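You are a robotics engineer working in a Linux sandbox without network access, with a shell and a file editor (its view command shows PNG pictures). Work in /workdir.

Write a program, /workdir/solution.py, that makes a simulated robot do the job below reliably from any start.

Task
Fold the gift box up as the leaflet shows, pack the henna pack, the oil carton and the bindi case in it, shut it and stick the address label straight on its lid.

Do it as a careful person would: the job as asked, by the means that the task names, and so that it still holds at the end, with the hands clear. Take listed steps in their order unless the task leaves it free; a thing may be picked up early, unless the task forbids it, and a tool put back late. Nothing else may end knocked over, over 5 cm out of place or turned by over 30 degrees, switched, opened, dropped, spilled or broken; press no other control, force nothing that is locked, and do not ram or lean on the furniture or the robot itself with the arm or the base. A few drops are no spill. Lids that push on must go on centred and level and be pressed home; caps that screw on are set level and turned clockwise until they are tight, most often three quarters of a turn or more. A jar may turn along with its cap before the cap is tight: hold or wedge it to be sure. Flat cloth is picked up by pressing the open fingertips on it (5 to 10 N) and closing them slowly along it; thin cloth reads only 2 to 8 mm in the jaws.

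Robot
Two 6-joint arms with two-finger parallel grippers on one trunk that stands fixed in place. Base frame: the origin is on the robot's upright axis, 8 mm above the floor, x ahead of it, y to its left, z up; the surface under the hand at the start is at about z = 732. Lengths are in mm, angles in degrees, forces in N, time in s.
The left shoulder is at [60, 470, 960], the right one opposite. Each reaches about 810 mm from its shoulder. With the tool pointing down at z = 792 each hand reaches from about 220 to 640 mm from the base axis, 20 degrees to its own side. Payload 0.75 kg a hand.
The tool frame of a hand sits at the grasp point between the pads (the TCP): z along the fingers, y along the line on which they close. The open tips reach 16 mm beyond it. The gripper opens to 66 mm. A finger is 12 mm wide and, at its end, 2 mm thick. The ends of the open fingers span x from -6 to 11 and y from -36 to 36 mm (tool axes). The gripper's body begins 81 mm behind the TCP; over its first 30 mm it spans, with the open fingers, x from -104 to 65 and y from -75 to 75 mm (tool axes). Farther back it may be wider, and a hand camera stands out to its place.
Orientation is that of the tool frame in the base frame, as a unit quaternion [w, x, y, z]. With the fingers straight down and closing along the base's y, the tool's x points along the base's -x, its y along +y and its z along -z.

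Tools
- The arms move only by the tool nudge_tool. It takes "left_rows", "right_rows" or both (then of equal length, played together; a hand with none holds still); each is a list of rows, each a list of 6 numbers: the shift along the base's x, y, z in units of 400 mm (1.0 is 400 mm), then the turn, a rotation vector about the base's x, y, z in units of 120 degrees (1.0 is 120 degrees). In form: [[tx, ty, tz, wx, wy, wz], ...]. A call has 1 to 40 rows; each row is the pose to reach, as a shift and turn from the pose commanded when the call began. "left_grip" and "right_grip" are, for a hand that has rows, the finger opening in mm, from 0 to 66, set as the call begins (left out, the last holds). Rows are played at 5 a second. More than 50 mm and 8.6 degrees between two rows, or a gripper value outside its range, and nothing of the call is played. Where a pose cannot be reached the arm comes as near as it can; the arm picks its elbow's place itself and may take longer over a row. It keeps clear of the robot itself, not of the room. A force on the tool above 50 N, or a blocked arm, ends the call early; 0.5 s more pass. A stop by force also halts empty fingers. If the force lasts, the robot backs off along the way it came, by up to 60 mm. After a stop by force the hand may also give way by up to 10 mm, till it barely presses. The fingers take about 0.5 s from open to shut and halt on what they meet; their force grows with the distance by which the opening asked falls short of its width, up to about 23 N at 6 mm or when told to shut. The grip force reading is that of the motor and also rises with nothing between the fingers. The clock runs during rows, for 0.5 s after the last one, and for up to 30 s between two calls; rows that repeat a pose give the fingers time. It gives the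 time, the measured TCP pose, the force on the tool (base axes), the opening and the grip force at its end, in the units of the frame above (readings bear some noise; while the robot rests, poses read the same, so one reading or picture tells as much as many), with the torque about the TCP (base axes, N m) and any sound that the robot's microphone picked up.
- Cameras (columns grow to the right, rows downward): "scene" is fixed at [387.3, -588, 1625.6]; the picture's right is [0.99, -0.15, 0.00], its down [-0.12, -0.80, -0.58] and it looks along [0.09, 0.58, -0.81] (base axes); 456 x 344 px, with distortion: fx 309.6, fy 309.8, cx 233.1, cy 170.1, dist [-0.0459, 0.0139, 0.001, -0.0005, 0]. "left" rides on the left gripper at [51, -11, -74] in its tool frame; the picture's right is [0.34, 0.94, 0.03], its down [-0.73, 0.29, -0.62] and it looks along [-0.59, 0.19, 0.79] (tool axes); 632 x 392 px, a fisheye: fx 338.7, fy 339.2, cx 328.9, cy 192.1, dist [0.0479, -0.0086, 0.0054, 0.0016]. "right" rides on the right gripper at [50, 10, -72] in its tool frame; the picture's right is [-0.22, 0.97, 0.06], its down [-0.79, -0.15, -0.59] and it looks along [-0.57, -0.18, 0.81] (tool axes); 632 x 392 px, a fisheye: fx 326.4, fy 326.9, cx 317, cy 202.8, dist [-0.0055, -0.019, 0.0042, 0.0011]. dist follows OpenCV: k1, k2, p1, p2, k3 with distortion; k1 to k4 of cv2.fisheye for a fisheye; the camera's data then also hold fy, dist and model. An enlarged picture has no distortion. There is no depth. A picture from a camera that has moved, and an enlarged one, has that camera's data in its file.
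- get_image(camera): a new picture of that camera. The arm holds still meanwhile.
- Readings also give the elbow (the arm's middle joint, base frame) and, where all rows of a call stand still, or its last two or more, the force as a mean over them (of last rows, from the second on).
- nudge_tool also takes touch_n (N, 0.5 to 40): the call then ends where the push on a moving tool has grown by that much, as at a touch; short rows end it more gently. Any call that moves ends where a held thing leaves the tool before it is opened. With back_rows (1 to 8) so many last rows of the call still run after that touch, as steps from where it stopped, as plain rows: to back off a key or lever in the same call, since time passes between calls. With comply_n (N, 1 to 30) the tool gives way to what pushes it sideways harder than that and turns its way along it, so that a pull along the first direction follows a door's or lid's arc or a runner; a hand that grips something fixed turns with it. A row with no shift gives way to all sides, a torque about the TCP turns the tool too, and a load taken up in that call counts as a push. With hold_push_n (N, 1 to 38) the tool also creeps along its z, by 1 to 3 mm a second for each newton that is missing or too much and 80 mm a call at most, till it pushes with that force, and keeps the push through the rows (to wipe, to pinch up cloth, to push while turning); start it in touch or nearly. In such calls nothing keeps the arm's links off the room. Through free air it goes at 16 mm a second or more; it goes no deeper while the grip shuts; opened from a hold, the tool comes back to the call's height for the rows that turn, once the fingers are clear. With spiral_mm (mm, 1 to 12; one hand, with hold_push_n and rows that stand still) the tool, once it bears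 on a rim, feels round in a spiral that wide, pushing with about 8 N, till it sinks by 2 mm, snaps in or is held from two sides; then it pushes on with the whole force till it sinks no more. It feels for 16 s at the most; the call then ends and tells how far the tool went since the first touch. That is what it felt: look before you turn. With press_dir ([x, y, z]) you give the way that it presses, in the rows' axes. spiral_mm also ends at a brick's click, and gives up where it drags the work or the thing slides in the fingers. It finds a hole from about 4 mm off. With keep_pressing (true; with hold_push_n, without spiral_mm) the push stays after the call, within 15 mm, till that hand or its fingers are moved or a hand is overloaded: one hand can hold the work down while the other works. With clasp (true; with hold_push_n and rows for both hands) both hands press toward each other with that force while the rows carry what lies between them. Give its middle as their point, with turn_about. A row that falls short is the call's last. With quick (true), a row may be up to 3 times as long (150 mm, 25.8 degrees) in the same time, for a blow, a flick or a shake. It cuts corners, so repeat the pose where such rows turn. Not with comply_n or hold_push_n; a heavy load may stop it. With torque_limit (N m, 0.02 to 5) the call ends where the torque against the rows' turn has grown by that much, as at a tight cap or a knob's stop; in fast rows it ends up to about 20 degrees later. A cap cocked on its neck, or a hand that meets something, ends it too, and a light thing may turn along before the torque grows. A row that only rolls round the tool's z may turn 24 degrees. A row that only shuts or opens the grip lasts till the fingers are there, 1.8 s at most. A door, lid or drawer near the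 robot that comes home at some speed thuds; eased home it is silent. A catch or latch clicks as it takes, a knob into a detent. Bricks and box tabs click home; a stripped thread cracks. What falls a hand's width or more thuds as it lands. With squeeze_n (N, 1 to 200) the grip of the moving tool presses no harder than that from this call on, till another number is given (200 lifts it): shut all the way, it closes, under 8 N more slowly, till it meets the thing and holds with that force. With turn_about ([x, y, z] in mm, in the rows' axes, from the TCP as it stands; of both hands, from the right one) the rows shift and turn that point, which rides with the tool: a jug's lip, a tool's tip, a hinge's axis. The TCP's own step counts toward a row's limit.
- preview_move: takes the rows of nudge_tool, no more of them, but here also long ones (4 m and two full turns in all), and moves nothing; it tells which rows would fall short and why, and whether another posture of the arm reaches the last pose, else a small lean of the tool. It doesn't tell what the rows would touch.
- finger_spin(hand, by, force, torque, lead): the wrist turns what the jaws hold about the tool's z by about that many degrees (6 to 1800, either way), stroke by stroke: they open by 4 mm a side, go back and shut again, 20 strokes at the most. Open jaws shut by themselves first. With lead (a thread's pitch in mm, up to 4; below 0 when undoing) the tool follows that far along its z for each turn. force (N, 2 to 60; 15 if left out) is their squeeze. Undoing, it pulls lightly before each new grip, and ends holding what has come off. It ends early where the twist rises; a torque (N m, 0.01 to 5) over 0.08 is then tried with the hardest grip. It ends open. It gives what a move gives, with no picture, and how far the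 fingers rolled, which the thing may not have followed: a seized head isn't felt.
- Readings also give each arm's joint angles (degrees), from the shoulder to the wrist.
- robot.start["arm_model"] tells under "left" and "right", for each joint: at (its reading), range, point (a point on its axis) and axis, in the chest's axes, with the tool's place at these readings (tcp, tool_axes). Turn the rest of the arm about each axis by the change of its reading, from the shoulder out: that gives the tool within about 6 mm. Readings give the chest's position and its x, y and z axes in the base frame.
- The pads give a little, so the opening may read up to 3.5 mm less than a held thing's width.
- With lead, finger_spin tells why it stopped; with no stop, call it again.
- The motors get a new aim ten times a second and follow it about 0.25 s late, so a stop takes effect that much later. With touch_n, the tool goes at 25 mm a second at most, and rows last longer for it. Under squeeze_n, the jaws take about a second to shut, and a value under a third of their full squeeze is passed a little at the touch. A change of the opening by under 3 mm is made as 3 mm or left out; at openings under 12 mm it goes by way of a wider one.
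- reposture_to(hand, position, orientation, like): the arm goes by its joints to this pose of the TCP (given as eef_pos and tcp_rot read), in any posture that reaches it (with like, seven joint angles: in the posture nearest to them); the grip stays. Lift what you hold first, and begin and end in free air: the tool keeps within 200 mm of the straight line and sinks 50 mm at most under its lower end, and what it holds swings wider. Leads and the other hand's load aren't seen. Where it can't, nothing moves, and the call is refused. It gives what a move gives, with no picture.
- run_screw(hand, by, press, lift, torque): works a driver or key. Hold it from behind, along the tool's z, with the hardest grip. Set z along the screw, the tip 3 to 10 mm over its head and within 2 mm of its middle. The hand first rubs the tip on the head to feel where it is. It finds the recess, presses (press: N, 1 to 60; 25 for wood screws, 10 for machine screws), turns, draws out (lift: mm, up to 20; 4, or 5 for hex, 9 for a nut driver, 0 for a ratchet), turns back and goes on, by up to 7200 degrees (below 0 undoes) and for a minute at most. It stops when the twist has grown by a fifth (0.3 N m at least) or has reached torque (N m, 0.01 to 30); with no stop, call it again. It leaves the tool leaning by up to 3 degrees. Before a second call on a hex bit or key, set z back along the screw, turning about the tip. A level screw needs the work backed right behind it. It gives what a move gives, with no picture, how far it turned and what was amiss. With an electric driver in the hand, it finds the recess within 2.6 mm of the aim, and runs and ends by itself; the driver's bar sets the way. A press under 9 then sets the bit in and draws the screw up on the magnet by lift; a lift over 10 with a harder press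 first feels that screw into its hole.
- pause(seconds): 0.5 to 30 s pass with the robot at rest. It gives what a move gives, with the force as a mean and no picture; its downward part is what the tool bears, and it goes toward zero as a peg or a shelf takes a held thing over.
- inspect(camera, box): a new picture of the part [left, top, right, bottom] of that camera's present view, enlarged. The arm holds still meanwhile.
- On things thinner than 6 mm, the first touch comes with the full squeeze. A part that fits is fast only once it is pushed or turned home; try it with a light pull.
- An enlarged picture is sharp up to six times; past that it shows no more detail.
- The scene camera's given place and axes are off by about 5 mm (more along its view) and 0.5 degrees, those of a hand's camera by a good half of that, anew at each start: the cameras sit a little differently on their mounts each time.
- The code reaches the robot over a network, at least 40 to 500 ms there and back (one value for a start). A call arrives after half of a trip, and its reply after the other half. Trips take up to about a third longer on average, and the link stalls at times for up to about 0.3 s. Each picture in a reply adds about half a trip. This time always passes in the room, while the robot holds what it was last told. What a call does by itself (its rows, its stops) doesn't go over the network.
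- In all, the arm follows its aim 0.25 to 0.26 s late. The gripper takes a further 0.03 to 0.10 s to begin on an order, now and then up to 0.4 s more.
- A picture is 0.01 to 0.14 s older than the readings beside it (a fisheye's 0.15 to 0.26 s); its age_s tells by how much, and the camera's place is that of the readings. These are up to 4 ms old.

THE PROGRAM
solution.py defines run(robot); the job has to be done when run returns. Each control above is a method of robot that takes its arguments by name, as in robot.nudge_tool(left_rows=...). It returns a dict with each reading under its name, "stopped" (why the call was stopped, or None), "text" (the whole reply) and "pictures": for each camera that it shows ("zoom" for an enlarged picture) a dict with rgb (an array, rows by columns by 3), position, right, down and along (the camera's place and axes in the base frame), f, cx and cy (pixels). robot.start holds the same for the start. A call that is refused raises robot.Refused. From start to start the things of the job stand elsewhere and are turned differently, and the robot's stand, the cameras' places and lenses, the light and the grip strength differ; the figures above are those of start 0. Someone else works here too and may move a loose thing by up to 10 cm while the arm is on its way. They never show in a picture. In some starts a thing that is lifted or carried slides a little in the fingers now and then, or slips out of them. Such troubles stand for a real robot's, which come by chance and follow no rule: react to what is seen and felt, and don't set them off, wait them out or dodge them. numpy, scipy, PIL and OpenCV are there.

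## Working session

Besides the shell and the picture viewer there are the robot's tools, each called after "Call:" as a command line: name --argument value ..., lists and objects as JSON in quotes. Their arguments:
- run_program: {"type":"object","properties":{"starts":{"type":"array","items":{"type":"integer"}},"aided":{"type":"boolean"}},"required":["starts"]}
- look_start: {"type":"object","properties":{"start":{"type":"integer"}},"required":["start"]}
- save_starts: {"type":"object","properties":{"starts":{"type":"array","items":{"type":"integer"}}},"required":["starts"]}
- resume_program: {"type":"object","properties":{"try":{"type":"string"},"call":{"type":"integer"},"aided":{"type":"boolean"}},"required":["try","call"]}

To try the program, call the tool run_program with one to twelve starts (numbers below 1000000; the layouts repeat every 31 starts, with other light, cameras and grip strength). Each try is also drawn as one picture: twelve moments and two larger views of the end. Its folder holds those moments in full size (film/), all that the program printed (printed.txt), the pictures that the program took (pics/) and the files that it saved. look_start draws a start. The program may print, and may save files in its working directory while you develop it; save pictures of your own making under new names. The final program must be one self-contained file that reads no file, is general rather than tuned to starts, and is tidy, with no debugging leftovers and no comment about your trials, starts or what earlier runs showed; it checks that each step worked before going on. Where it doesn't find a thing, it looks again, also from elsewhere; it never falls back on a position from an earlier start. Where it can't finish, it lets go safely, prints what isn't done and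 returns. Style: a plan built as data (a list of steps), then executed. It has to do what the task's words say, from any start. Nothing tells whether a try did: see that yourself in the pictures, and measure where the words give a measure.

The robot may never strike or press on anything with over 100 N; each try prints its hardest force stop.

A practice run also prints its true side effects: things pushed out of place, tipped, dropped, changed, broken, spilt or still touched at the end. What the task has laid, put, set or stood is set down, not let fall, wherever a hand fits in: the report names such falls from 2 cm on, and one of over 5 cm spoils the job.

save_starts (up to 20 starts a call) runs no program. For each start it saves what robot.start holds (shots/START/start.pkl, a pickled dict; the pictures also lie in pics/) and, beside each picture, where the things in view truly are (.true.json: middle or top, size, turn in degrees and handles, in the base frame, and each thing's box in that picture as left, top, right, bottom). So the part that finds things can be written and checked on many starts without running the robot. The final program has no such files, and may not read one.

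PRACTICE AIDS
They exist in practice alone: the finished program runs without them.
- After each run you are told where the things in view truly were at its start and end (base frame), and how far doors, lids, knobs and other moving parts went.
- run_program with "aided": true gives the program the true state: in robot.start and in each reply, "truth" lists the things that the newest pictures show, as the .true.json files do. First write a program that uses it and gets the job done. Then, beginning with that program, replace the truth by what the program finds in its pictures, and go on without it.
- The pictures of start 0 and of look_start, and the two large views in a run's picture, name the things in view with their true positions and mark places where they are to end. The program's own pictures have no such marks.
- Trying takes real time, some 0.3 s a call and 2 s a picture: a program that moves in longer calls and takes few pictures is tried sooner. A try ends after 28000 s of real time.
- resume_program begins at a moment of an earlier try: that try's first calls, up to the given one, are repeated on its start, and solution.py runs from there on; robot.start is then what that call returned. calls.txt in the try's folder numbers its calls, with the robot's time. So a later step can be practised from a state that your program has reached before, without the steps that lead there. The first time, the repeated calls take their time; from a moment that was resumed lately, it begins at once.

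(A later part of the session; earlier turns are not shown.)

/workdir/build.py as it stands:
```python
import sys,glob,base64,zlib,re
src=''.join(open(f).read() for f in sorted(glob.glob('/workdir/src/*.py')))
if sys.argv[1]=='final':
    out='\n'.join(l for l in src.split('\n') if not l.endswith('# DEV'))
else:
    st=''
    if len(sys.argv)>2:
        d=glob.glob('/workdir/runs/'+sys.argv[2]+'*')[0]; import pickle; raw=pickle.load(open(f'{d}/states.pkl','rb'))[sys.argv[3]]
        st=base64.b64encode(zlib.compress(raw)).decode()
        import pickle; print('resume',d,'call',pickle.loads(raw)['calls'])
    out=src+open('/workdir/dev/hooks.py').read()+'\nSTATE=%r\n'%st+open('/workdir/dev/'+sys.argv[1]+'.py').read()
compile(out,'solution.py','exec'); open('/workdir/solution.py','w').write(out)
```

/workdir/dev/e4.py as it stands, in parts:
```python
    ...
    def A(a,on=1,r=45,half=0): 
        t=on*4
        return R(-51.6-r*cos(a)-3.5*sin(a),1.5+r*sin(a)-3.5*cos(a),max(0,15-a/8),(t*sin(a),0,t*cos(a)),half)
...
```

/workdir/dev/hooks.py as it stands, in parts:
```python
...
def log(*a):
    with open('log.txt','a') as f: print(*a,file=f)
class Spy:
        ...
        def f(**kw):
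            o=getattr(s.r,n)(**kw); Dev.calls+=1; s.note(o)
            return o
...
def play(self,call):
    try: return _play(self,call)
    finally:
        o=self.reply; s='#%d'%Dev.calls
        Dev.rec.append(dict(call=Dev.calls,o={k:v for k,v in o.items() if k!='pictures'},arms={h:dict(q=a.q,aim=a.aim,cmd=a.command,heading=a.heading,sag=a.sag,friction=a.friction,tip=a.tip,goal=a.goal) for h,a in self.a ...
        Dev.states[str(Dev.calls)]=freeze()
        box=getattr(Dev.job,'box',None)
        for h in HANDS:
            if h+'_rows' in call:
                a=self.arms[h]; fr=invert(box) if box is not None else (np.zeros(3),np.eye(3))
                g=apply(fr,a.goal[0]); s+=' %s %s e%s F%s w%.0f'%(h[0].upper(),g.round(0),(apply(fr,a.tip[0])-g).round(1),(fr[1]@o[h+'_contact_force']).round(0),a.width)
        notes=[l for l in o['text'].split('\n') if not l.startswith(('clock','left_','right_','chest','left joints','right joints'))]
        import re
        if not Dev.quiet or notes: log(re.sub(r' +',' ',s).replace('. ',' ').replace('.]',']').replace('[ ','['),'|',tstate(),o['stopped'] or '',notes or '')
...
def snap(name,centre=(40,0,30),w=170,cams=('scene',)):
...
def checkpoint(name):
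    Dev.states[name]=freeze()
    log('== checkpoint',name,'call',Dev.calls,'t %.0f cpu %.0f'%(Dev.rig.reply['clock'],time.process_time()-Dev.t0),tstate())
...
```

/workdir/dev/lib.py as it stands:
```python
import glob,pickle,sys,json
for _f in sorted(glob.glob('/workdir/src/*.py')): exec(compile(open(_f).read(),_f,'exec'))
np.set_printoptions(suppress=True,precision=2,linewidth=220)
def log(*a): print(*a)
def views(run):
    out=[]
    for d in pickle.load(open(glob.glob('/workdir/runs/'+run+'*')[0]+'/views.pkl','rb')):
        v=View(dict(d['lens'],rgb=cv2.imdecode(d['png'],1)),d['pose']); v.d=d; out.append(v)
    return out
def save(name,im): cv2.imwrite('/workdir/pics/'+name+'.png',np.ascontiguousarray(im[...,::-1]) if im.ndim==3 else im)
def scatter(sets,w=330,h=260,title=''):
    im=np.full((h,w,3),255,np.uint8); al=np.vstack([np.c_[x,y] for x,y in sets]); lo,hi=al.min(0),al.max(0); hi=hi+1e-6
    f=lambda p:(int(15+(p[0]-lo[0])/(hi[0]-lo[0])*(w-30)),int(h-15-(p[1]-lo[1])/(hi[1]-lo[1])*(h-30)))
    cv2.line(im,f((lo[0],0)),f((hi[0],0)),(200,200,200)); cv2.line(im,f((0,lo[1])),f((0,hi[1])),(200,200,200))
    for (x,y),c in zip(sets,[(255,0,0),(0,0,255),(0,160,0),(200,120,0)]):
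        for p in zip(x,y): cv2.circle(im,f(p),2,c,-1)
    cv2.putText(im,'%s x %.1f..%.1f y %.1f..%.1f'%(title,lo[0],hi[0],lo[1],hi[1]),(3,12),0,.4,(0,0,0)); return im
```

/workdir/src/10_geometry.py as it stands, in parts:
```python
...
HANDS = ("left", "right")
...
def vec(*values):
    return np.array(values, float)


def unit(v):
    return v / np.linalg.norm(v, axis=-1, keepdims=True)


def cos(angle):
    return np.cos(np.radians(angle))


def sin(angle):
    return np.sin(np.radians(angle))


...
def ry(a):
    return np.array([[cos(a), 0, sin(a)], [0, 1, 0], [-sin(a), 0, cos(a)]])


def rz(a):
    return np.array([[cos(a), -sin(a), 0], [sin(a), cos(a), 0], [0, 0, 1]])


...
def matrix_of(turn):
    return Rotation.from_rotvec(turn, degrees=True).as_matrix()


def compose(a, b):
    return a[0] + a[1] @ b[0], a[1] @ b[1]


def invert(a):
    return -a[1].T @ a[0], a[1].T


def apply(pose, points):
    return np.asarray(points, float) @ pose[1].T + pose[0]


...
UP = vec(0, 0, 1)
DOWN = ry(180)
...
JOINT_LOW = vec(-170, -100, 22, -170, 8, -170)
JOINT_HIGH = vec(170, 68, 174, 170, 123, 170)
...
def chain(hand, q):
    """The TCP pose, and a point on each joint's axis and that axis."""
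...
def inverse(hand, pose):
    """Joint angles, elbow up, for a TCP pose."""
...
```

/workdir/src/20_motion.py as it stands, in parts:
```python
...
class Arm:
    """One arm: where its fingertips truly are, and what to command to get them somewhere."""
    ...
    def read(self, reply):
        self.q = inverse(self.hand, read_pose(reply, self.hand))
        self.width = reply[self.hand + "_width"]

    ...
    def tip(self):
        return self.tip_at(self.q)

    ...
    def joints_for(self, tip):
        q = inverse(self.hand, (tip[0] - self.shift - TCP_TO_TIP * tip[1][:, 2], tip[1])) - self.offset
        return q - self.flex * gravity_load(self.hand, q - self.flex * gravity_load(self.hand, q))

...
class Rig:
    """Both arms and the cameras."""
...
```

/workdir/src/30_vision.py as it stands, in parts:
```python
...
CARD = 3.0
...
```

View /workdir/pics/m.png

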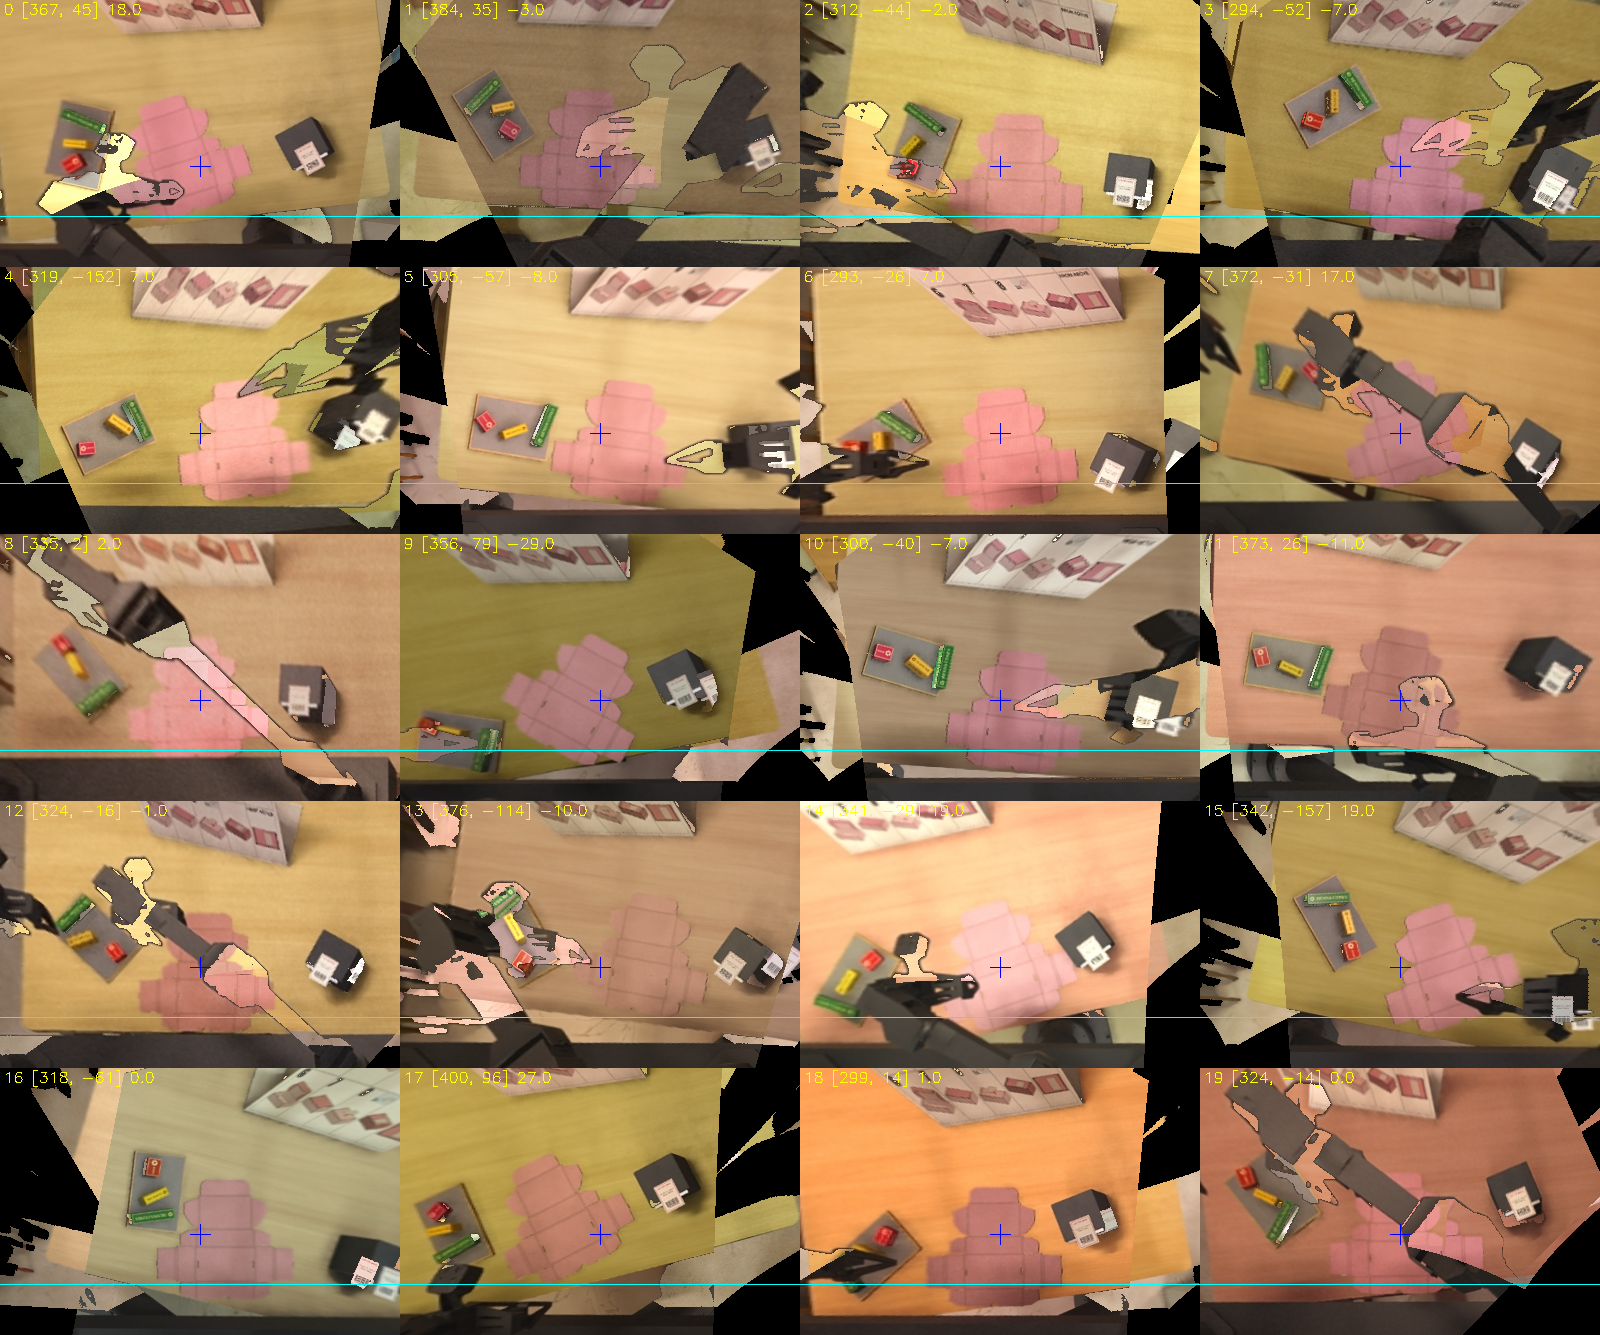

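```bash
cd /workdir && cat > dev/t10.py <<'E'
exec(open('/workdir/dev/lib.py').read())
for run,calls,xx in (('016',(48,56,57),0),('015',(48,49,50,51),0),('014',(48,49,50),0),('011',(48,49,50,51,52),10)):
    for x in pickle.load(open(f'/workdir/runs/{run}_start1/rec.pkl','rb')):
        if x['call'] in calls:
            t=compose(invert(x['box']),x['arms']['right']['tip']); print(run,x['call'],apply(t,[[-5,33,0],[10,33,0]]).ravel(),x['o']['right_width'],x['arms']['right']['heading'])
E
python3 dev/t10.py
```

```text
016 48 [-108.71  -25.42   -0.04 -108.68  -40.42   -0.06] 65.9 [ 1.  1.  1. -1. -1.  1.]
016 56 [-104.82  -24.4     0.87 -104.75  -39.4     0.85] 65.9 [-1.    1.   -1.   -0.68  0.74 -1.  ]
016 57 [-103.75  -24.25    1.11 -103.7   -39.25    1.11] 65.9 [-1.   -1.   -1.   -1.   -1.   -0.39]
015 48 [-108.73  -25.42   -0.07 -108.69  -40.42   -0.04] 65.9 [ 1.  1.  1. -1. -1.  1.]
015 49 [-104.72  -24.7     0.6  -104.68  -39.7     0.6 ] 65.9 [-1.    1.   -1.   -0.68  0.74 -1.  ]
015 50 [-104.36  -24.33    0.71 -104.29  -39.32    0.71] 65.9 [-1.   -1.   -1.   -1.   -1.   -0.39]
015 51 [-104.06  -24.41    1.61 -103.99  -39.41    1.61] 65.9 [-1.   -1.   -1.   -0.73  1.   -1.  ]
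014 48 [-107.92  -25.18    0.56 -107.89  -40.18    0.54] 65.9 [ 1.  1.  1. -1. -1.  1.]
014 49 [-104.65  -24.6     0.27 -104.58  -39.6     0.25] 65.9 [-1.    1.   -1.   -0.68  0.74 -1.  ]
014 50 [-104.21  -24.14    1.55 -104.14  -39.14    1.57] 66.1 [-1.   -1.   -1.   -1.   -1.   -0.06]
011 48 [-107.76  -22.08    1.34 -107.37  -36.87   -1.14] 65.9 [ 1.  1.  1. -1. -1.  1.]
011 49 [-105.12  -19.94    3.21 -104.55  -34.71    0.69] 65.9 [-1.    1.   -1.    0.48  0.9  -1.  ]
011 50 [-104.93  -19.05    3.91 -104.36  -33.81    1.32] 65.9 [-1.   -0.92 -1.   -1.   -1.   -0.49]
011 51 [-104.63  -18.9     5.18 -104.06  -33.67    2.63] 65.9 [-1.   -1.   -0.68 -0.06  1.   -1.  ]
011 52 [-104.49  -18.99    8.83 -103.91  -33.76    6.26] 65.9 [-1.   -1.   -0.97  1.    1.   -1.  ]
```

```bash
cd /workdir && cat > src/50_job.py <<'E'

# ---------------------------------------------------------------- moves in the box's frame

MIRROR = {"left": np.eye(3), "right": np.diag([1.0, -1, 1])}
NO_PUSH = (0, 0, 0)


def attitude(back=0.0, out=0.0, roll=0.0):
    """A left hand that leans toward the box's front and to its own side.

    At roll 0 it closes along y, at roll -90 along x with its camera on the outer side.
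    """
    return matrix_of([-out, -back, 0]) @ rz(roll) @ DOWN


def at(point, rotation, finger=(0, 0, 0), push=NO_PUSH):
    """The waypoint that puts a spot on the fingertips at a point, pushing there."""
    return vec(*point) - rotation @ vec(*finger), rotation, vec(*push)


def sweep(first, last, step=10.0):
    return np.linspace(first, last, int(np.ceil(abs(last - first) / step)) + 1)


class Hinge:
    """A crease through a point; its panel points one way when flat and another when folded square."""

    def __init__(self, point, flat, square=(0, 0, 1)):
        self.point, self.flat, self.square = vec(*point), vec(*flat), vec(*square)

    def along(self, angle):
        return self.flat * cos(angle) + self.square * sin(angle)

    def onward(self, angle):
        return self.along(angle + 90)

    def behind(self, angle, radius, depth=CARD / 2):
        return self.point + radius * self.along(angle) - depth * self.onward(angle)


class Job:
    """The robot at work. Waypoints are written for the left hand and mirrored for the right one."""

    def __init__(self, rig):
        self.rig, self.arms = rig, rig.arms
        self.box = None

    def placed(self, hand, waypoint):
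        m, (position, rotation, push) = MIRROR[hand], waypoint
        return *compose(self.box, (m @ position, m @ rotation @ m)), self.box[1] @ m @ push

    def move(self, hand, path, speed=100.0, grip=None, dwell=0, **options):
        return self.rig.move({hand: [self.placed(hand, waypoint) for waypoint in path]}, speed,
                             None if grip is None else {hand: grip}, dwell, **options)

    def where(self, hand, finger=(0, 0, 0)):
        m = MIRROR[hand]
        return m @ apply(compose(invert(self.box), self.arms[hand].tip), m @ vec(*finger))

    def wait(self, seconds):
        self.rig.robot.pause(seconds=seconds)

    def pin(self, hand, x, y, force=26.0):
        """Hold the box down with shut fingertips."""
        r, edge = attitude(out=45, roll=-90), (10, 0, 0)
        self.move(hand, [at((x, y + 30, 90), r, edge), at((x, y, 12), r, edge)], 150, grip=0)
        self.move(hand, [at((x, y, CARD), r, edge), at((x, y, CARD), r, edge, (0, 0, -force))], 30)

    def pry(self, hand, hinge, radius, inward, r, finger, angle, preload, effort):
        """Lift a flat panel by the friction of one pad on its cut edge; tells whether it held."""
        edge, inward = hinge.behind(0, radius), vec(*inward)
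        outside = edge - 3.5 * inward
        self.move(hand, [at(outside + 80 * UP, r, finger), at(outside + 8 * UP, r, finger)], 150, grip=66)
        self.move(hand, [at(outside, r, finger), at(outside, r, finger, -2 * UP)], 25)
        log('  down', self.where(hand, finger) - edge)  # DEV
        self.move(hand, [at(edge, r, finger, preload / 2 * inward - 2 * UP), at(edge, r, finger, preload * inward - 2 * UP)], 15)
        log('  set', self.where(hand, finger) - edge)  # DEV
        axis = np.cross(hinge.flat, hinge.square)
        for part in (sweep(0, 0.3 * angle, 120 / radius), sweep(0.35 * angle, 0.6 * angle, 200 / radius), sweep(0.65 * angle, angle, 300 / radius)):
            self.move(hand, [at(hinge.behind(a, radius), r, finger, preload * matrix_of(a * axis) @ inward
                                + effort * np.tanh(2.5 * a / angle) * hinge.onward(a)) for a in part], 40)
            log('  miss', self.where(hand, finger) - hinge.behind(part[-1], radius))  # DEV
        clear = hinge.behind(0.4 * angle, radius) - 10 * inward
        self.move(hand, [at(hinge.behind(0.8 * angle, radius) - 3 * inward, r, finger), at(clear, r, finger)], 60)

    def front_pry(self):
        hinge = Hinge((-51.6, 32, CARD / 2), (-1, 0, 0))
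        self.pry("left", hinge, 52.1, (1, 0, 0), attitude(back=7, roll=-90), (2, -33, 0), 42, 11, 3.6)

    def front_crease(self):
        hinge = Hinge((-51.6, 32, CARD / 2), (-1, 0, 0))
        finger = (2, -33, 0)
        path = [at((-110, 32, 4), attitude(back=14, roll=-90), finger)]
        path += [at(hinge.behind(a, 44), attitude(back=max(0, 14 - a / 8), roll=-90), finger, min(4, a / 10) * hinge.onward(a)) for a in sweep(8, 138)]
        self.move("left", path, 60)
        self.wait(8)
        r = attitude(roll=-90)
        self.move("left", [at(hinge.behind(a, 46), r, finger, max(0, a - 100) / 10 * hinge.onward(a)) for a in sweep(125, 60)] + [at((-80, 32, 80), r, finger)], 80)

    def lid_pry(self):
        hinge = Hinge((51.6, 72, CARD / 2), (1, 0, 0))
        self.pry("left", hinge, 164, (0, -1, 0), attitude(back=22, out=10), (8, 33, 0), 42, 7, 1.3)
E
cat > dev/e3.py <<'E'
def experiment(job):
    job.pin('right',20,50)
    job.front_pry()
    job.front_crease(); checkpoint('front')
    job.lid_pry(); snap('lid',cams=['left','right'])
E
python3 build.py e3 006 cal
```

```text
resume /workdir/runs/006_start1 call 45
```

Call:
resume_program --try "006_start1" --call 45 --aided true

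```text
start 1: the program ran to its end; ended at 118 s after 12 calls; force stops 0; side effects: bk box is still touched; picture: runs/021_start1/film.png
truly, at the start (base frame, mm): gift box middle [384.0, 35.0, 745.0], turned -93.0 degrees; henna pack middle [612.0, 349.0, 759.0], turned 135.0 degrees; gift box inside top [388.0, 34.0, 746.0], turned -93.0 degrees; oil carton middle [575.0, 295.0, 761.0], turned 101.0 degrees; bindi case middle [511.0, 272.0, 759.0], turned 57.0 degrees; address label middle [411.0, -401.0, 818.0], turned -70.0 degrees; gift box left inner wall middle [394.0, 208.0, 745.0], turned to -0.0 degrees (shut 90.0, open 0.0); gift box left wall top middle [392.0, 179.0, 745.0], turned to -0.0 degrees (shut 90.0, open 0.0); gift box left outer wall middle [390.0, 149.0, 745.0], turned to -0.0 degrees (shut 90.0, open 0.0); gift box left front ear middle [313.0, 146.0, 745.0], turned to -0.0 degrees (shut 90.0, open 0.0); gift box right front ear middle [301.0, -68.0, 745.0], turned to -0.0 degrees (shut 90.0, open 0.0); gift box left back ear middle [466.0, 137.0, 745.0], turned to 0.0 degrees (shut 90.0, open 0.0); gift box right outer wall middle [377.0, -80.0, 745.0], turned to -0.0 degrees (shut 90.0, open 0.0); gift box right wall top middle [376.0, -110.0, 745.0], turned to -0.0 degrees (shut 90.0, open 0.0); gift box front wall middle [306.0, 39.0, 745.0], turned to 0.0 degrees (shut 90.0, open 0.0); gift box right inner wall middle [374.0, -139.0, 745.0], turned to -0.0 degrees (shut 90.0, open 0.0)
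truly, at the end (base frame, mm): gift box middle [386.0, 34.0, 745.0], turned -94.0 degrees; henna pack middle [612.0, 349.0, 759.0], turned 135.0 degrees; gift box inside top [390.0, 34.0, 746.0], turned -94.0 degrees; oil carton middle [575.0, 295.0, 761.0], turned 101.0 degrees; bindi case middle [511.0, 272.0, 759.0], turned 57.0 degrees; gift box right outer wall middle [377.0, -81.0, 745.0], turned to 0.1 degrees (shut 90.0, open 0.0); gift box right back ear middle [454.0, -79.0, 745.0], turned to 0.0 degrees (shut 90.0, open 0.0); gift box front wall middle [323.0, 39.0, 768.0], turned to 62.3 degrees (shut 90.0, open 0.0); gift box back wall middle [464.0, 28.0, 745.0], turned to 0.0 degrees (shut 90.0, open 0.0); gift box right wall top middle [375.0, -111.0, 745.0], turned to -0.0 degrees (shut 90.0, open 0.0); gift box right front ear middle [315.0, -68.0, 767.0], turned to 0.0 degrees (shut 90.0, open 0.0); gift box left front ear middle [331.0, 146.0, 767.0], turned to -0.0 degrees (shut 90.0, open 0.0); gift box right inner wall middle [373.0, -139.0, 745.0], turned to -0.0 degrees (shut 90.0, open 0.0); gift box right lid wing middle [533.0, -74.0, 745.0], turned to 0.0 degrees (shut 90.0, open 0.0); gift box left outer wall middle [395.0, 149.0, 745.0], turned to 0.0 degrees (shut 90.0, open 0.0); gift box lid middle [540.0, 22.0, 745.0], turned to -0.0 degrees (shut 90.0, open 0.0)
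truly, parts that move: gift box left inner wall turns from 90 (shut) to 0 (open) degrees: -0 at the start, -0 to -0 on the way, -0 at the end; gift box left wall top turns from 90 (shut) to 0 (open) degrees: -0 at the start, -0 to -0 on the way, 0 at the end; gift box left outer wall turns from 90 (shut) to 0 (open) degrees: -0 at the start, -0 to -0 on the way, 0 at the end; gift box left front ear turns from 90 (shut) to 0 (open) degrees: -0 at the start, -0 to -0 on the way, -0 at the end; gift box right front ear turns from 90 (shut) to 0 (open) degrees: -0 at the start, -0 to -0 on the way, 0 at the end; gift box left back ear turns from 90 (shut) to 0 (open) degrees: 0 at the start, 0 to 0 on the way, 0 at the end; gift box right outer wall turns from 90 (shut) to 0 (open) degrees: -0 at the start, -0 to 0.1 on the way, 0.1 at the end; gift box right wall top turns from 90 (shut) to 0 (open) degrees: -0 at the start, -0 to -0 on the way, -0 at the end
ise Failed(f"the {hand} hand cannot reach along its path")
<run_path>.Failed: the left hand cannot reach along its path

END box[386, 34, 745] y-4 t0 F=62.3
```

```bash
cd /workdir && COLS=2 W=600 ./L
```

```text
runs/021_start1
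09:12
#46 R [20 -43 19] e[-0.1 0.3 -0.5] F[-3 -4 3] w0 | box[384, 35, 745] y-3 t0   
#47 R [20 -43 10] e[0.9 0.6 -0.4] F[4 5 23] w0 | box[384, 35, 745] y-3 t0   
#48 L [-74 30 12] e[-0.4 0.1 1.4] F[1 -1 2] w66 | box[384, 34, 745] y-3 t0   
#49 L [-74 30 4] e[-0.8 0.8 -1.9] F[2 -1 1] w66 | box[384, 34, 745] y-3 t0   
  down [-4.28  0.82 -1.79]
#50 L [-71 30 4] e[-1.6 0.8 -2.8] F[-12 5 -8] w66 | box[384, 34, 745] y-3 t0   
  set [-1.67  0.89 -2.63]
#51 L [-70 30 15] e[-2.6 2 -11.7] F[-9 -2 -14] w66 | box[384, 34, 745] y-3 t0   
  miss [ -2.58   2.08 -11.36]
#52 L [-67 30 26] e[-1.5 3.8 -7.2] F[-10 0 -6] w66 | box[385, 34, 745] y-4 t0 F=15.1  
  miss [-1.5   4.03 -7.02]
#53 L [-59 30 39] e[-3.6 4 -7.5] F[-11 2 -2] w66 | box[385, 34, 745] y-4 t0 F=30.6  
  miss [-3.66  4.24 -7.04]
#54 L [-79 30 19] e[0.6 0.8 -0 ] F[1 -0 1] w66 | box[386, 34, 745] y-4 t0 F=10.3  
#55 L [13 30 32] e[-20.8 -17.6 4.7] F[-19 11 11] w66 | box[386, 34, 745] y-4 t0 F=107.4  
#57 L [-47 30 80] e[0.5 -0.1 0.8] F[-0 1 -3] w66 | box[386, 34, 745] y-4 t0 F=62.3  
== checkpoint front call 57 t 118 cpu 0 box[386, 34, 745] y-4 t0 F=62.3
Traceback (most recent call last):
<run_path>.Failed: the left hand cannot reach along its path
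```

```bash
cd /workdir && cat > dev/model.py <<'E'
# ---- dev-only geometric model
import itertools
from scipy.spatial import ConvexHull
def _box(x,y,z): return np.array(list(itertools.product(x,y,z)),float)
def hand_parts(w):
    P={}
    for s in (1,-1):
        h=w/2
        P['fin%+d'%s]=np.vstack([_box((-5,10),(s*h,s*(h+2)),(0,)),_box((-24,18),(s*h,s*(h+23)),(-55,)),_box((-29,27),(s*h,s*(h+28)),(-70,-88))])
    P['rail']=_box((-38,20),(-78,78),(-120,-90)); P['cam']=_box((35,65),(-30,30),(-125,-86))
    P['mount']=np.vstack([_box((-110,-62),(-24,24),(-155,-110)),_box((-40,),(-24,24),(-150,-125))]); P['body']=_box((-30,30),(-32,32),(-235,-120))
    return P
_H={}
def hand_model(w):
    w=int(round(w))
    if w not in _H:
        out={}
        for k,v in hand_parts(w).items():
            hull=ConvexHull(v); pts=[v]
            for a,b in {tuple(sorted(e)) for t in hull.simplices for e in itertools.combinations(t,2)}:
                pts.append(np.linspace(v[a],v[b],int(np.linalg.norm(v[a]-v[b])/7)+2))
            out[k]=(v,np.vstack(pts),hull.equations,hull.simplices)
        _H[w]=out
    return _H[w]
def hand_gap(ta,wa,tb,wb):
    best=(999,'')
    if np.linalg.norm(ta[0]-tb[0])>450: return best
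    for (t1,w1,t2,w2,rev) in ((ta,wa,tb,wb,0),(tb,wb,ta,wa,1)):
        rel=compose(invert(t2),t1)
        for k,(v,pts,_,_) in hand_model(w1).items():
            p=apply(rel,pts)
            for k2,(_,_,eq,_) in hand_model(w2).items():
                best=min(best,(float((p@eq[:,:3].T+eq[:,3]).max(1).min()),k2+'/'+k if rev else k+'/'+k2))
    return best
def plate_gap(hand,tip,w):
    q=inverse(hand,(tip[0]-16*tip[1][:,2],tip[1])); pts=chain(hand,q)[1]
    def d(p):
        e=np.c_[p[:,0]-157,np.abs(p[:,2]-867)-27]; return np.linalg.norm(np.maximum(e,0),axis=1)+np.minimum(e.max(1),0)
    return min([(float(d(apply(tip,m[1])).min()),k) for k,m in hand_model(w).items()]+[(float(d(np.linspace(pts[2],pts[3],30)).min())-32,'arm')])
E
cat > dev/t11.py <<'E'
exec(open('/workdir/dev/lib.py').read()); exec(open('/workdir/dev/model.py').read())
import re
Rs=dict((('down',DOWN),('r90',rz(90)@DOWN),('r180',rz(150)@DOWN),('t20 r90',ry(-20)@rz(90)@DOWN),('t35 r90',ry(-35)@rz(90)@DOWN),('t35 r0',ry(-35)@DOWN),('t55 r90',ry(-55)@rz(90)@DOWN),('t60 l60',ry(-60)@rz(90)@ry(-60)@DOWN),('t-20 r90',ry(20)@rz(90)@DOWN)))
for l in open('/workdir/runs/013_start1/log.txt'):
    m=re.match(r"(.*) (-?\d+) (\d+) tip \[(.*?)\].*body; short by ([\d.]+)",l)
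    if m:
        p=np.fromstring(m.group(4),sep=' '); print(m.group(1),m.group(2),m.group(3),'short',m.group(5),plate_gap('right',(p,Rs[m.group(1)]),66))
E
python3 dev/t11.py 2>/dev/null
```

```text
down 0 0 short 4.0 (10.0, 'cam')
down -150 0 short 4.0 (10.0, 'cam')
down 0 60 short 8.0 (-3.0, 'cam')
r90 0 0 short 8.0 (9.0, 'rail')
r90 -150 0 short 8.0 (9.0, 'rail')
r90 0 60 short 5.0 (1.0, 'rail')
r180 0 0 short 4.0 (-26.14285714285711, 'mount')
r180 -150 0 short 4.0 (-26.14285714285711, 'mount')
r180 0 60 short 4.0 (-4.614736709748712, 'fin+1')
t20 r90 0 0 short 7.0 (12.429405921199436, 'rail')
t20 r90 -150 0 short 7.0 (12.429405921199436, 'rail')
t20 r90 0 60 short 5.0 (-20.15601861054205, 'rail')
t35 r90 0 0 short 6.0 (-0.6029484949287678, 'body')
t35 r90 -150 0 short 6.0 (-0.6029484949287678, 'body')
t35 r90 0 60 short 4.0 (-3.7230318166668894, 'rail')
t35 r0 0 0 short 7.0 (-9.204492620424901, 'body')
t35 r0 -150 0 short 7.0 (-9.204492620424901, 'body')
t35 r0 0 60 short 8.0 (-26.988965891937823, 'cam')
t55 r90 0 0 short 5.0 (-14.2409574724642, 'arm')
t55 r90 -150 0 short 6.0 (-16.7888823184736, 'arm')
t55 r90 0 60 short 4.0 (-11.667224539137806, 'body')
t60 l60 -150 0 short 7.0 (17.9196113552989, 'mount')
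t-20 r90 -150 0 short 6.0 (8.48578847800934, 'rail')
```

```bash
cd /workdir && sed -i 's/e=np.c_\[p\[:,0\]-157,np.abs(p\[:,2\]-867)-27\]/e=np.c_[p[:,0]-171,p[:,2]-888]/' dev/model.py && python3 dev/t11.py 2>/dev/null | awk '{print $1,$2,$3,$4,$(NF-2),substr($(NF-1),1,6),$NF}' | paste - - - && cat >> dev/model.py <<'E'
def _sym(half): return half+[(x,-y) for x,y in half[::-1]]
def panel_polys(A):
    """A: dict short name -> angle; returns dict name -> mid-plane polygon in the box frame"""
    def H(p,ax,a): r=matrix_of(vec(*ax)*a); p=vec(*p,1.5); return p-r@p,r
    g=lambda k:A.get(k,0.)
    I=(np.zeros(3),np.eye(3)); F=H((-51.6,0),(0,1,0),g('F')); B=H((51.6,0),(0,-1,0),g('B')); L=compose(B,H((104.6,0),(0,-1,0),g('lid'))); T=compose(L,H((202.6,0),(0,-1,0),g('flap')))
    P={'base':(I,_sym([(-51.6,88.3),(51.6,88.3)])),'F':(F,_sym([(-103.7,85),(-51.6,85)])),'B':(B,_sym([(51.6,85),(104.6,85)])),'lid':(L,_sym([(104.6,77),(202.6,77)])),'flap':(T,_sym([(202.6,72),(229,72),(242.8,65.3),(249.2,51.7)]))}
    for n,s in (('L',1),('R',-1)):
        m=lambda pts:[(x,s*y) for x,y in pts]; Y=lambda y,k:H((0,s*y),(s,0,0),g(n+k))
        ear=[(54.3,85),(101.6,85),(100,106.7),(85.9,131.4),(58.3,131.4),(54.3,127.4)]
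        P[n+'be']=(compose(B,Y(85,'be')),m(ear)); P[n+'fe']=(compose(F,Y(85,'fe')),m([(-x,y) for x,y in ear]))
        O=Y(88.3,'o'); Tp=compose(O,Y(141.4,'t')); In=compose(Tp,Y(147.9,'i'))
        P[n+'o']=(O,m([(-52.3,88.3),(52.3,88.3),(52.3,141.4),(-52.3,141.4)])); P[n+'t']=(Tp,m([(-48.4,141.4),(48.4,141.4),(48,147.9),(-48,147.9)]))
        P[n+'i']=(In,m([(-48,147.9),(48,147.9),(45.4,197.5),(-45.4,197.5)]))
        P[n+'w']=(compose(L,Y(77,'w')),m([(105.8,77),(108.8,88.5),(118,100),(133,111.8),(148.5,120),(181.5,120),(196.1,77)]))
    return {k:apply(p,np.c_[np.array(pts),np.full(len(pts),1.5)]) for k,(p,pts) in P.items()}
E
cat > dev/dry.py <<'E'
# dry run of an experiment with ideal motion: reach, plate, hand-hand and table clearances; draws moments
exec(open('/workdir/dev/lib.py').read()); exec(open('/workdir/dev/model.py').read())
SHOTS=[]; VERBOSE=True; WORST={}
def log(*a): pass
def checkpoint(*a): pass
def snap(*a,**k): pass
def tstate(): return ''
class FakeRobot:
    def pause(s,**k): return {}
def dry_job(x=380,y=0,yaw=0,z=742,state=None):
    rig=Rig.__new__(Rig); rig.robot=FakeRobot(); rig.arms={}; rig.reply={'text':'','stopped':None}
    st=state or pickle.loads(pickle.load(open('/workdir/runs/006_start1/states.pkl','rb'))['cal']); rig.mounts=st['rig']['mounts']
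    for h in HANDS:
        a=rig.arms[h]=Arm.__new__(Arm); a.__dict__.update(st['arms'][h])
    job=Job(rig); job.box=(vec(x,y,z),rz(yaw)); rig.job=job
    if state: job.__dict__.update(st['job'])
    return job
def _rows(self,steps):
    self.todo=steps; return []
def _play(self,call):
    import inspect
    who='/'.join(f.function for f in inspect.stack()[2:6] if f.function not in('move','<module>','experiment','<lambda>','dry'))
    hs=[h for h in HANDS if h+'_rows' in call]; res={}
    def note(k,v):
        res[k]=min(res.get(k,(999,)),v)
    for h in hs:
        if h+'_grip' in call: self.arms[h].width=call[h+'_grip']
    for i in range(len(self.arms[hs[0]].todo)):
        for h in hs:
            a=self.arms[h]; t,a.push=a.todo[i]; q=a.joints_for(t); note('jump',(-np.abs(q-a.q).max(),i)); a.q=a.aim=q
            m=np.minimum(q-JOINT_LOW,JOINT_HIGH-q); note('joint',(m.min(),'j%d'%m.argmin(),i)); note('plate',(*plate_gap(h,t,a.width),i))
            for k,p in hand_model(a.width).items():
                b=apply(compose(invert(self.job.box),t),p[1])
                if not k.startswith('fin'): note('table',(b[:,2].min(),k,i))
                if (b[:,2]<82).any(): note('wide',(-np.abs(b[b[:,2]<82,1]).max(),k,i))
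        L,R=self.arms['left'],self.arms['right']; note('hands',(*hand_gap(L.tip,L.width,R.tip,R.width),i))
    bad={k:v for k,v in res.items() if v[0]<dict(joint=2,plate=3,table=12,hands=8,wide=-225,jump=-25)[k]}
    if bad and VERBOSE: print(' ',who,hs[0][0].upper(),'; '.join('%s %.0f %s'%(k,v[0],' '.join(map(str,v[1:]))) for k,v in bad.items()))
    return 'click'
Arm.rows_for=_rows; Rig.play=_play; _reaches=Arm.reaches
_move=Rig.move
def _m(self,*a,**k):
    Arm.reaches=lambda s,t:True
    try: return _move(self,*a,**k)
    finally: Arm.reaches=_reaches
Rig.move=_m
def render(hands,A,title='',eyes=((-1,0.0,0.25),(0,1,0.1),(-0.01,0,1)),size=330,scale=0.62):
    tris=[]
    for k,p in panel_polys(A).items():
        for i in range(1,len(p)-1): tris.append((p[[0,i,i+1]],(255,150,190)))
    for (t,w),c in zip(hands,((120,160,255),(130,220,130))):
        for v,_,_,sim in hand_model(w).values():
            for s in sim: tris.append((apply(t,v[s]),c))
    ims=[]
    for e in eyes:
        e=unit(vec(*e)); r=unit(np.cross(-e,UP)); u=np.cross(r,-e); M=np.array([r,-u,e]); im=np.full((size,size,3),255,np.uint8); Z=np.full((size,size),-1e9)
        for t,c in tris:
            p=(t-vec(20,0,90))@M.T*scale+[size/2,size/2,0]; n=np.cross(p[1]-p[0],p[2]-p[0])
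            if np.linalg.norm(n)<1e-6: continue
            n=unit(n); m=np.zeros((size,size),np.uint8); cv2.fillConvexPoly(m,np.round(p[:,:2]).astype(np.int32),1); yy,xx=np.nonzero(m)
            z=np.clip(p[0,2]-(n[0]*(xx-p[0,0])+n[1]*(yy-p[0,1]))/(n[2]+1e-9),p[:,2].min(),p[:,2].max()); k=z>Z[yy,xx]
            Z[yy[k],xx[k]]=z[k]; im[yy[k],xx[k]]=np.array(c)*(0.45+0.55*abs(n@unit(vec(.4,-.6,1))))
        ims.append(im)
    im=np.hstack(ims); cv2.putText(im,title,(3,14),0,.5,(0,0,0)); return im
def draw(job,title='',**A):
    SHOTS.append(render([(compose(invert(job.box),a.tip),a.width) for a in job.arms.values()],A,title))
def show(cols=1):
    while len(SHOTS)%cols: SHOTS.append(SHOTS[0]*0)
    save('m',np.vstack([np.hstack(SHOTS[i:i+cols]) for i in range(0,len(SHOTS),cols)]))
if len(sys.argv)>1 and sys.argv[0].endswith('dry.py'):
    exec(open('/workdir/dev/'+sys.argv[1]+'.py').read())
    if len(sys.argv)>3:
        experiment(dry_job(state=pickle.loads(pickle.load(open(glob.glob('/workdir/runs/'+sys.argv[2]+'*')[0]+'/states.pkl','rb'))[sys.argv[3]])))
    else:
        for pose in eval(sys.argv[2]) if len(sys.argv)>2 else [(384,35,-3)]:
            print(pose); experiment(dry_job(*pose))
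    if SHOTS: show()
E
python3 - <<'E'
p='/workdir/build.py'; s=open(p).read()
s=s.replace("out=src+open","out=src+open('/workdir/dev/model.py').read()+open"); open(p,'w').write(s)
p='/workdir/dev/hooks.py'; s=open(p).read()
s=s.replace("        notes=[l for","        _L,_R=self.arms['left'],self.arms['right']; _g=hand_gap(_L.tip,_L.width,_R.tip,_R.width)\n        if _g[0]<8: s+=' GAP %.0f %s'%_g\n        notes=[l for")
s+="def draw(*a,**k): pass\n"
open(p,'w').write(s)
E
python3 dev/dry.py e3; cat > dev/t10.py <<'E'
exec(open('/workdir/dev/lib.py').read()); exec(open('/workdir/dev/model.py').read())
for run,calls in (('021',(55,)),('015',(50,68,71,74,77)),('019',(77,80,83)),('020',(76,))):
    for x in pickle.load(open(f'/workdir/runs/{run}_start1/rec.pkl','rb')):
        if x['call'] in calls: print(run,x['call'],hand_gap(x['arms']['left']['tip'],x['o']['left_width'],x['arms']['right']['tip'],x['o']['right_width']))
E
python3 dev/t10.py
```

```text
down 0 0 short 4.0 (-4.0, 'cam')	down -150 0 short 4.0 (-4.0, 'cam')	down 0 60 short 8.0 (-13.0 'fin+1')
r90 0 0 short 8.0 (-5.0, 'rail')	r90 -150 0 short 8.0 (-5.0, 'rail')	r90 0 60 short 5.0 (-12.0 'fin+1')
r180 0 0 short 4.0 (-33.0 'mount')	r180 -150 0 short 4.0 (-33.0 'mount')	r180 0 60 short 4.0 (-16.3 'fin+1')
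t20 r90 0 0 7.0 (-5.33 'rail')	t20 r90 -150 0 7.0 (-5.33 'rail')	t20 r90 0 60 5.0 (-25.1 'rail')
t35 r90 0 0 6.0 (-6.84 'body')	t35 r90 -150 0 6.0 (-6.84 'body')	t35 r90 0 60 4.0 (-17.7 'rail')
t35 r0 0 0 7.0 (-15.9 'cam')	t35 r0 -150 0 7.0 (-15.9 'cam')	t35 r0 0 60 8.0 (-49.8 'cam')
t55 r90 0 0 5.0 (-26.1 'arm')	t55 r90 -150 0 6.0 (-30.1 'arm')	t55 r90 0 60 4.0 (-13.2 'body')
t60 l60 -150 0 7.0 (-10.6 'mount')	t-20 r90 -150 0 6.0 (-5.51 'rail')	
(384, 35, -3)
  _m/front_crease L hands -22 mount/mount 16
  _m/front_crease L hands -22 mount/mount 0
  _m/pry/lid_pry L joint -0 j1 19; hands -2 mount/mount 0
  _m/pry/lid_pry L joint -1 j1 1
  _m/pry/lid_pry L joint -2 j1 1
  _m/pry/lid_pry L joint -2 j1 0
021 55 (-0.4040190306711615, 'mount/mount')
015 50 (4.2181051772464855, 'rail/mount')
015 68 (14.772177948196372, 'mount/mount')
015 71 (-2.837724471865794, 'mount/mount')
015 74 (-2.481336448038494, 'mount/mount')
015 77 (-3.6072488995926477, 'mount/mount')
019 77 (18.449307463135327, 'mount/mount')
019 80 (13.997948008555753, 'mount/mount')
019 83 (9.87733240367816, 'mount/mount')
020 76 (26.21640720360338, 'mount/mount')
```

```bash
cd /workdir && python3 - <<'E'
p='src/50_job.py'; s=open(p).read()
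a=s.index('    def pin('); b=s.index('    def pry(')
s=s[:a]+'''    def rise(self, hand, height, out=0.0):
        m = MIRROR[hand]
        position, rotation = compose(invert(self.box), self.arms[hand].goal)
        position, rotation = m @ position, m @ rotation @ m
        if position[2] < height:
            self.move(hand, [at(position, rotation), at((position[0], position[1] + out, height), rotation)], 120)

    def pin(self, hand, x, y, spread=0, lean=45, over=90, force=27.0):
        """Hold the box down with the fingertips."""
        r, edge = attitude(out=lean, roll=-90), (10, 0, 0)
        self.rise(hand, over)
        self.move(hand, [at((x, y, over), r, edge), at((x, y, 12), r, edge)], 150, grip=spread)
        self.move(hand, [at((x, y, CARD), r, edge), at((x, y, CARD), r, edge, (0, 0, -force))], 30)

'''+s[b:]
a=s.index('    def front_crease(')
s=s[:a]+'''    def front_crease(self):
        hinge = Hinge((-51.6, 50, CARD / 2), (-1, 0, 0))
        finger = (8, -33, 0)
        path = [at((-110, 50, 4), attitude(14, 5, -90), finger)]
        path += [at(hinge.behind(a, 44), attitude(max(0, 14 - a / 8), min(22, 5 + a / 4), -90), finger, min(4, a / 10) * hinge.onward(a)) for a in sweep(8, 138)]
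        self.move("left", path, 60)
        self.wait(8)
        r = attitude(0, 22, -90)
        self.move("left", [at(hinge.behind(a, 46), r, finger, max(0, a - 100) / 10 * hinge.onward(a)) for a in sweep(125, 60)] + [at((-80, 60, 80), r, finger)], 80)

    def lid_pry(self):
        hinge = Hinge((51.6, 72, CARD / 2), (1, 0, 0))
        r, finger = attitude(back=30, out=12), (10, 33, 0)
        self.move("left", [at((0, 170, 90), attitude(10, 20, -45))], 150)
        self.pry("left", hinge, 164, (0, -1, 0), r, finger, 42, 7, 1.3)

    def back_crease(self):
        def spot(angle, radius, y, depth, out, effort):
            hinge = Hinge((51.6, y, CARD / 2), (1, 0, 0))
            return at(hinge.behind(angle, radius, depth), attitude(0, out, -90), push=effort * hinge.onward(angle))
        self.move("left", [at((215, 70, 110), attitude(30, 12)), at((165, 160, 100), attitude(0, 35, -90)), spot(18, 113, 135, 24, 35, 0)], 150, grip=0)
        draw(self, 'under', F=78, B=18)  # DEV
        for row in ((18, 113, 114, 22, 35, 0), (40, 110, 100, 20, 45, 1.5), (65, 95, 80, 16, 50, 2), (90, 75, 68, 12, 50, 2), (115, 55, 65, 6, 45, 2), (138, 47, 65, 6, 35, 4)):
            self.move("left", [spot(*row)], 60)
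            if row[0] in (90, 138): draw(self, 'b', F=78, B=row[0])  # DEV
        self.wait(8)
        self.move("left", [spot(115, 55, 65, 6, 45, 2), spot(80, 70, 75, 12, 50, 0), spot(65, 80, 140, 12, 40, 0)], 80)
'''
open(p,'w').write(s)
E
cat > dev/e3.py <<'E'
def experiment(job):
    job.pin('right',15,55,50)
    job.front_pry()
    job.pin('right',25,65,over=20)
    job.front_crease(); checkpoint('front')
    job.pin('right',15,45,60,over=20)
    job.lid_pry(); checkpoint('lidpry')
    job.pin('right',-12,74,0,52,over=20)
    job.back_crease(); checkpoint('back'); snap('lid',cams=['left','right','scene'])
E
python3 dev/dry.py e3 "[(384,35,-3),(360,0,0)]"; python3 build.py e3 006 cal
```

```text
(384, 35, -3)
  _m/back_crease L wide -260 cam 20
  _m/back_crease L wide -249 cam 0
  _m/back_crease L wide -234 cam 0
(360, 0, 0)
  _m/back_crease L wide -260 cam 20
  _m/back_crease L wide -249 cam 0
  _m/back_crease L wide -234 cam 0
resume /workdir/runs/006_start1 call 45
```

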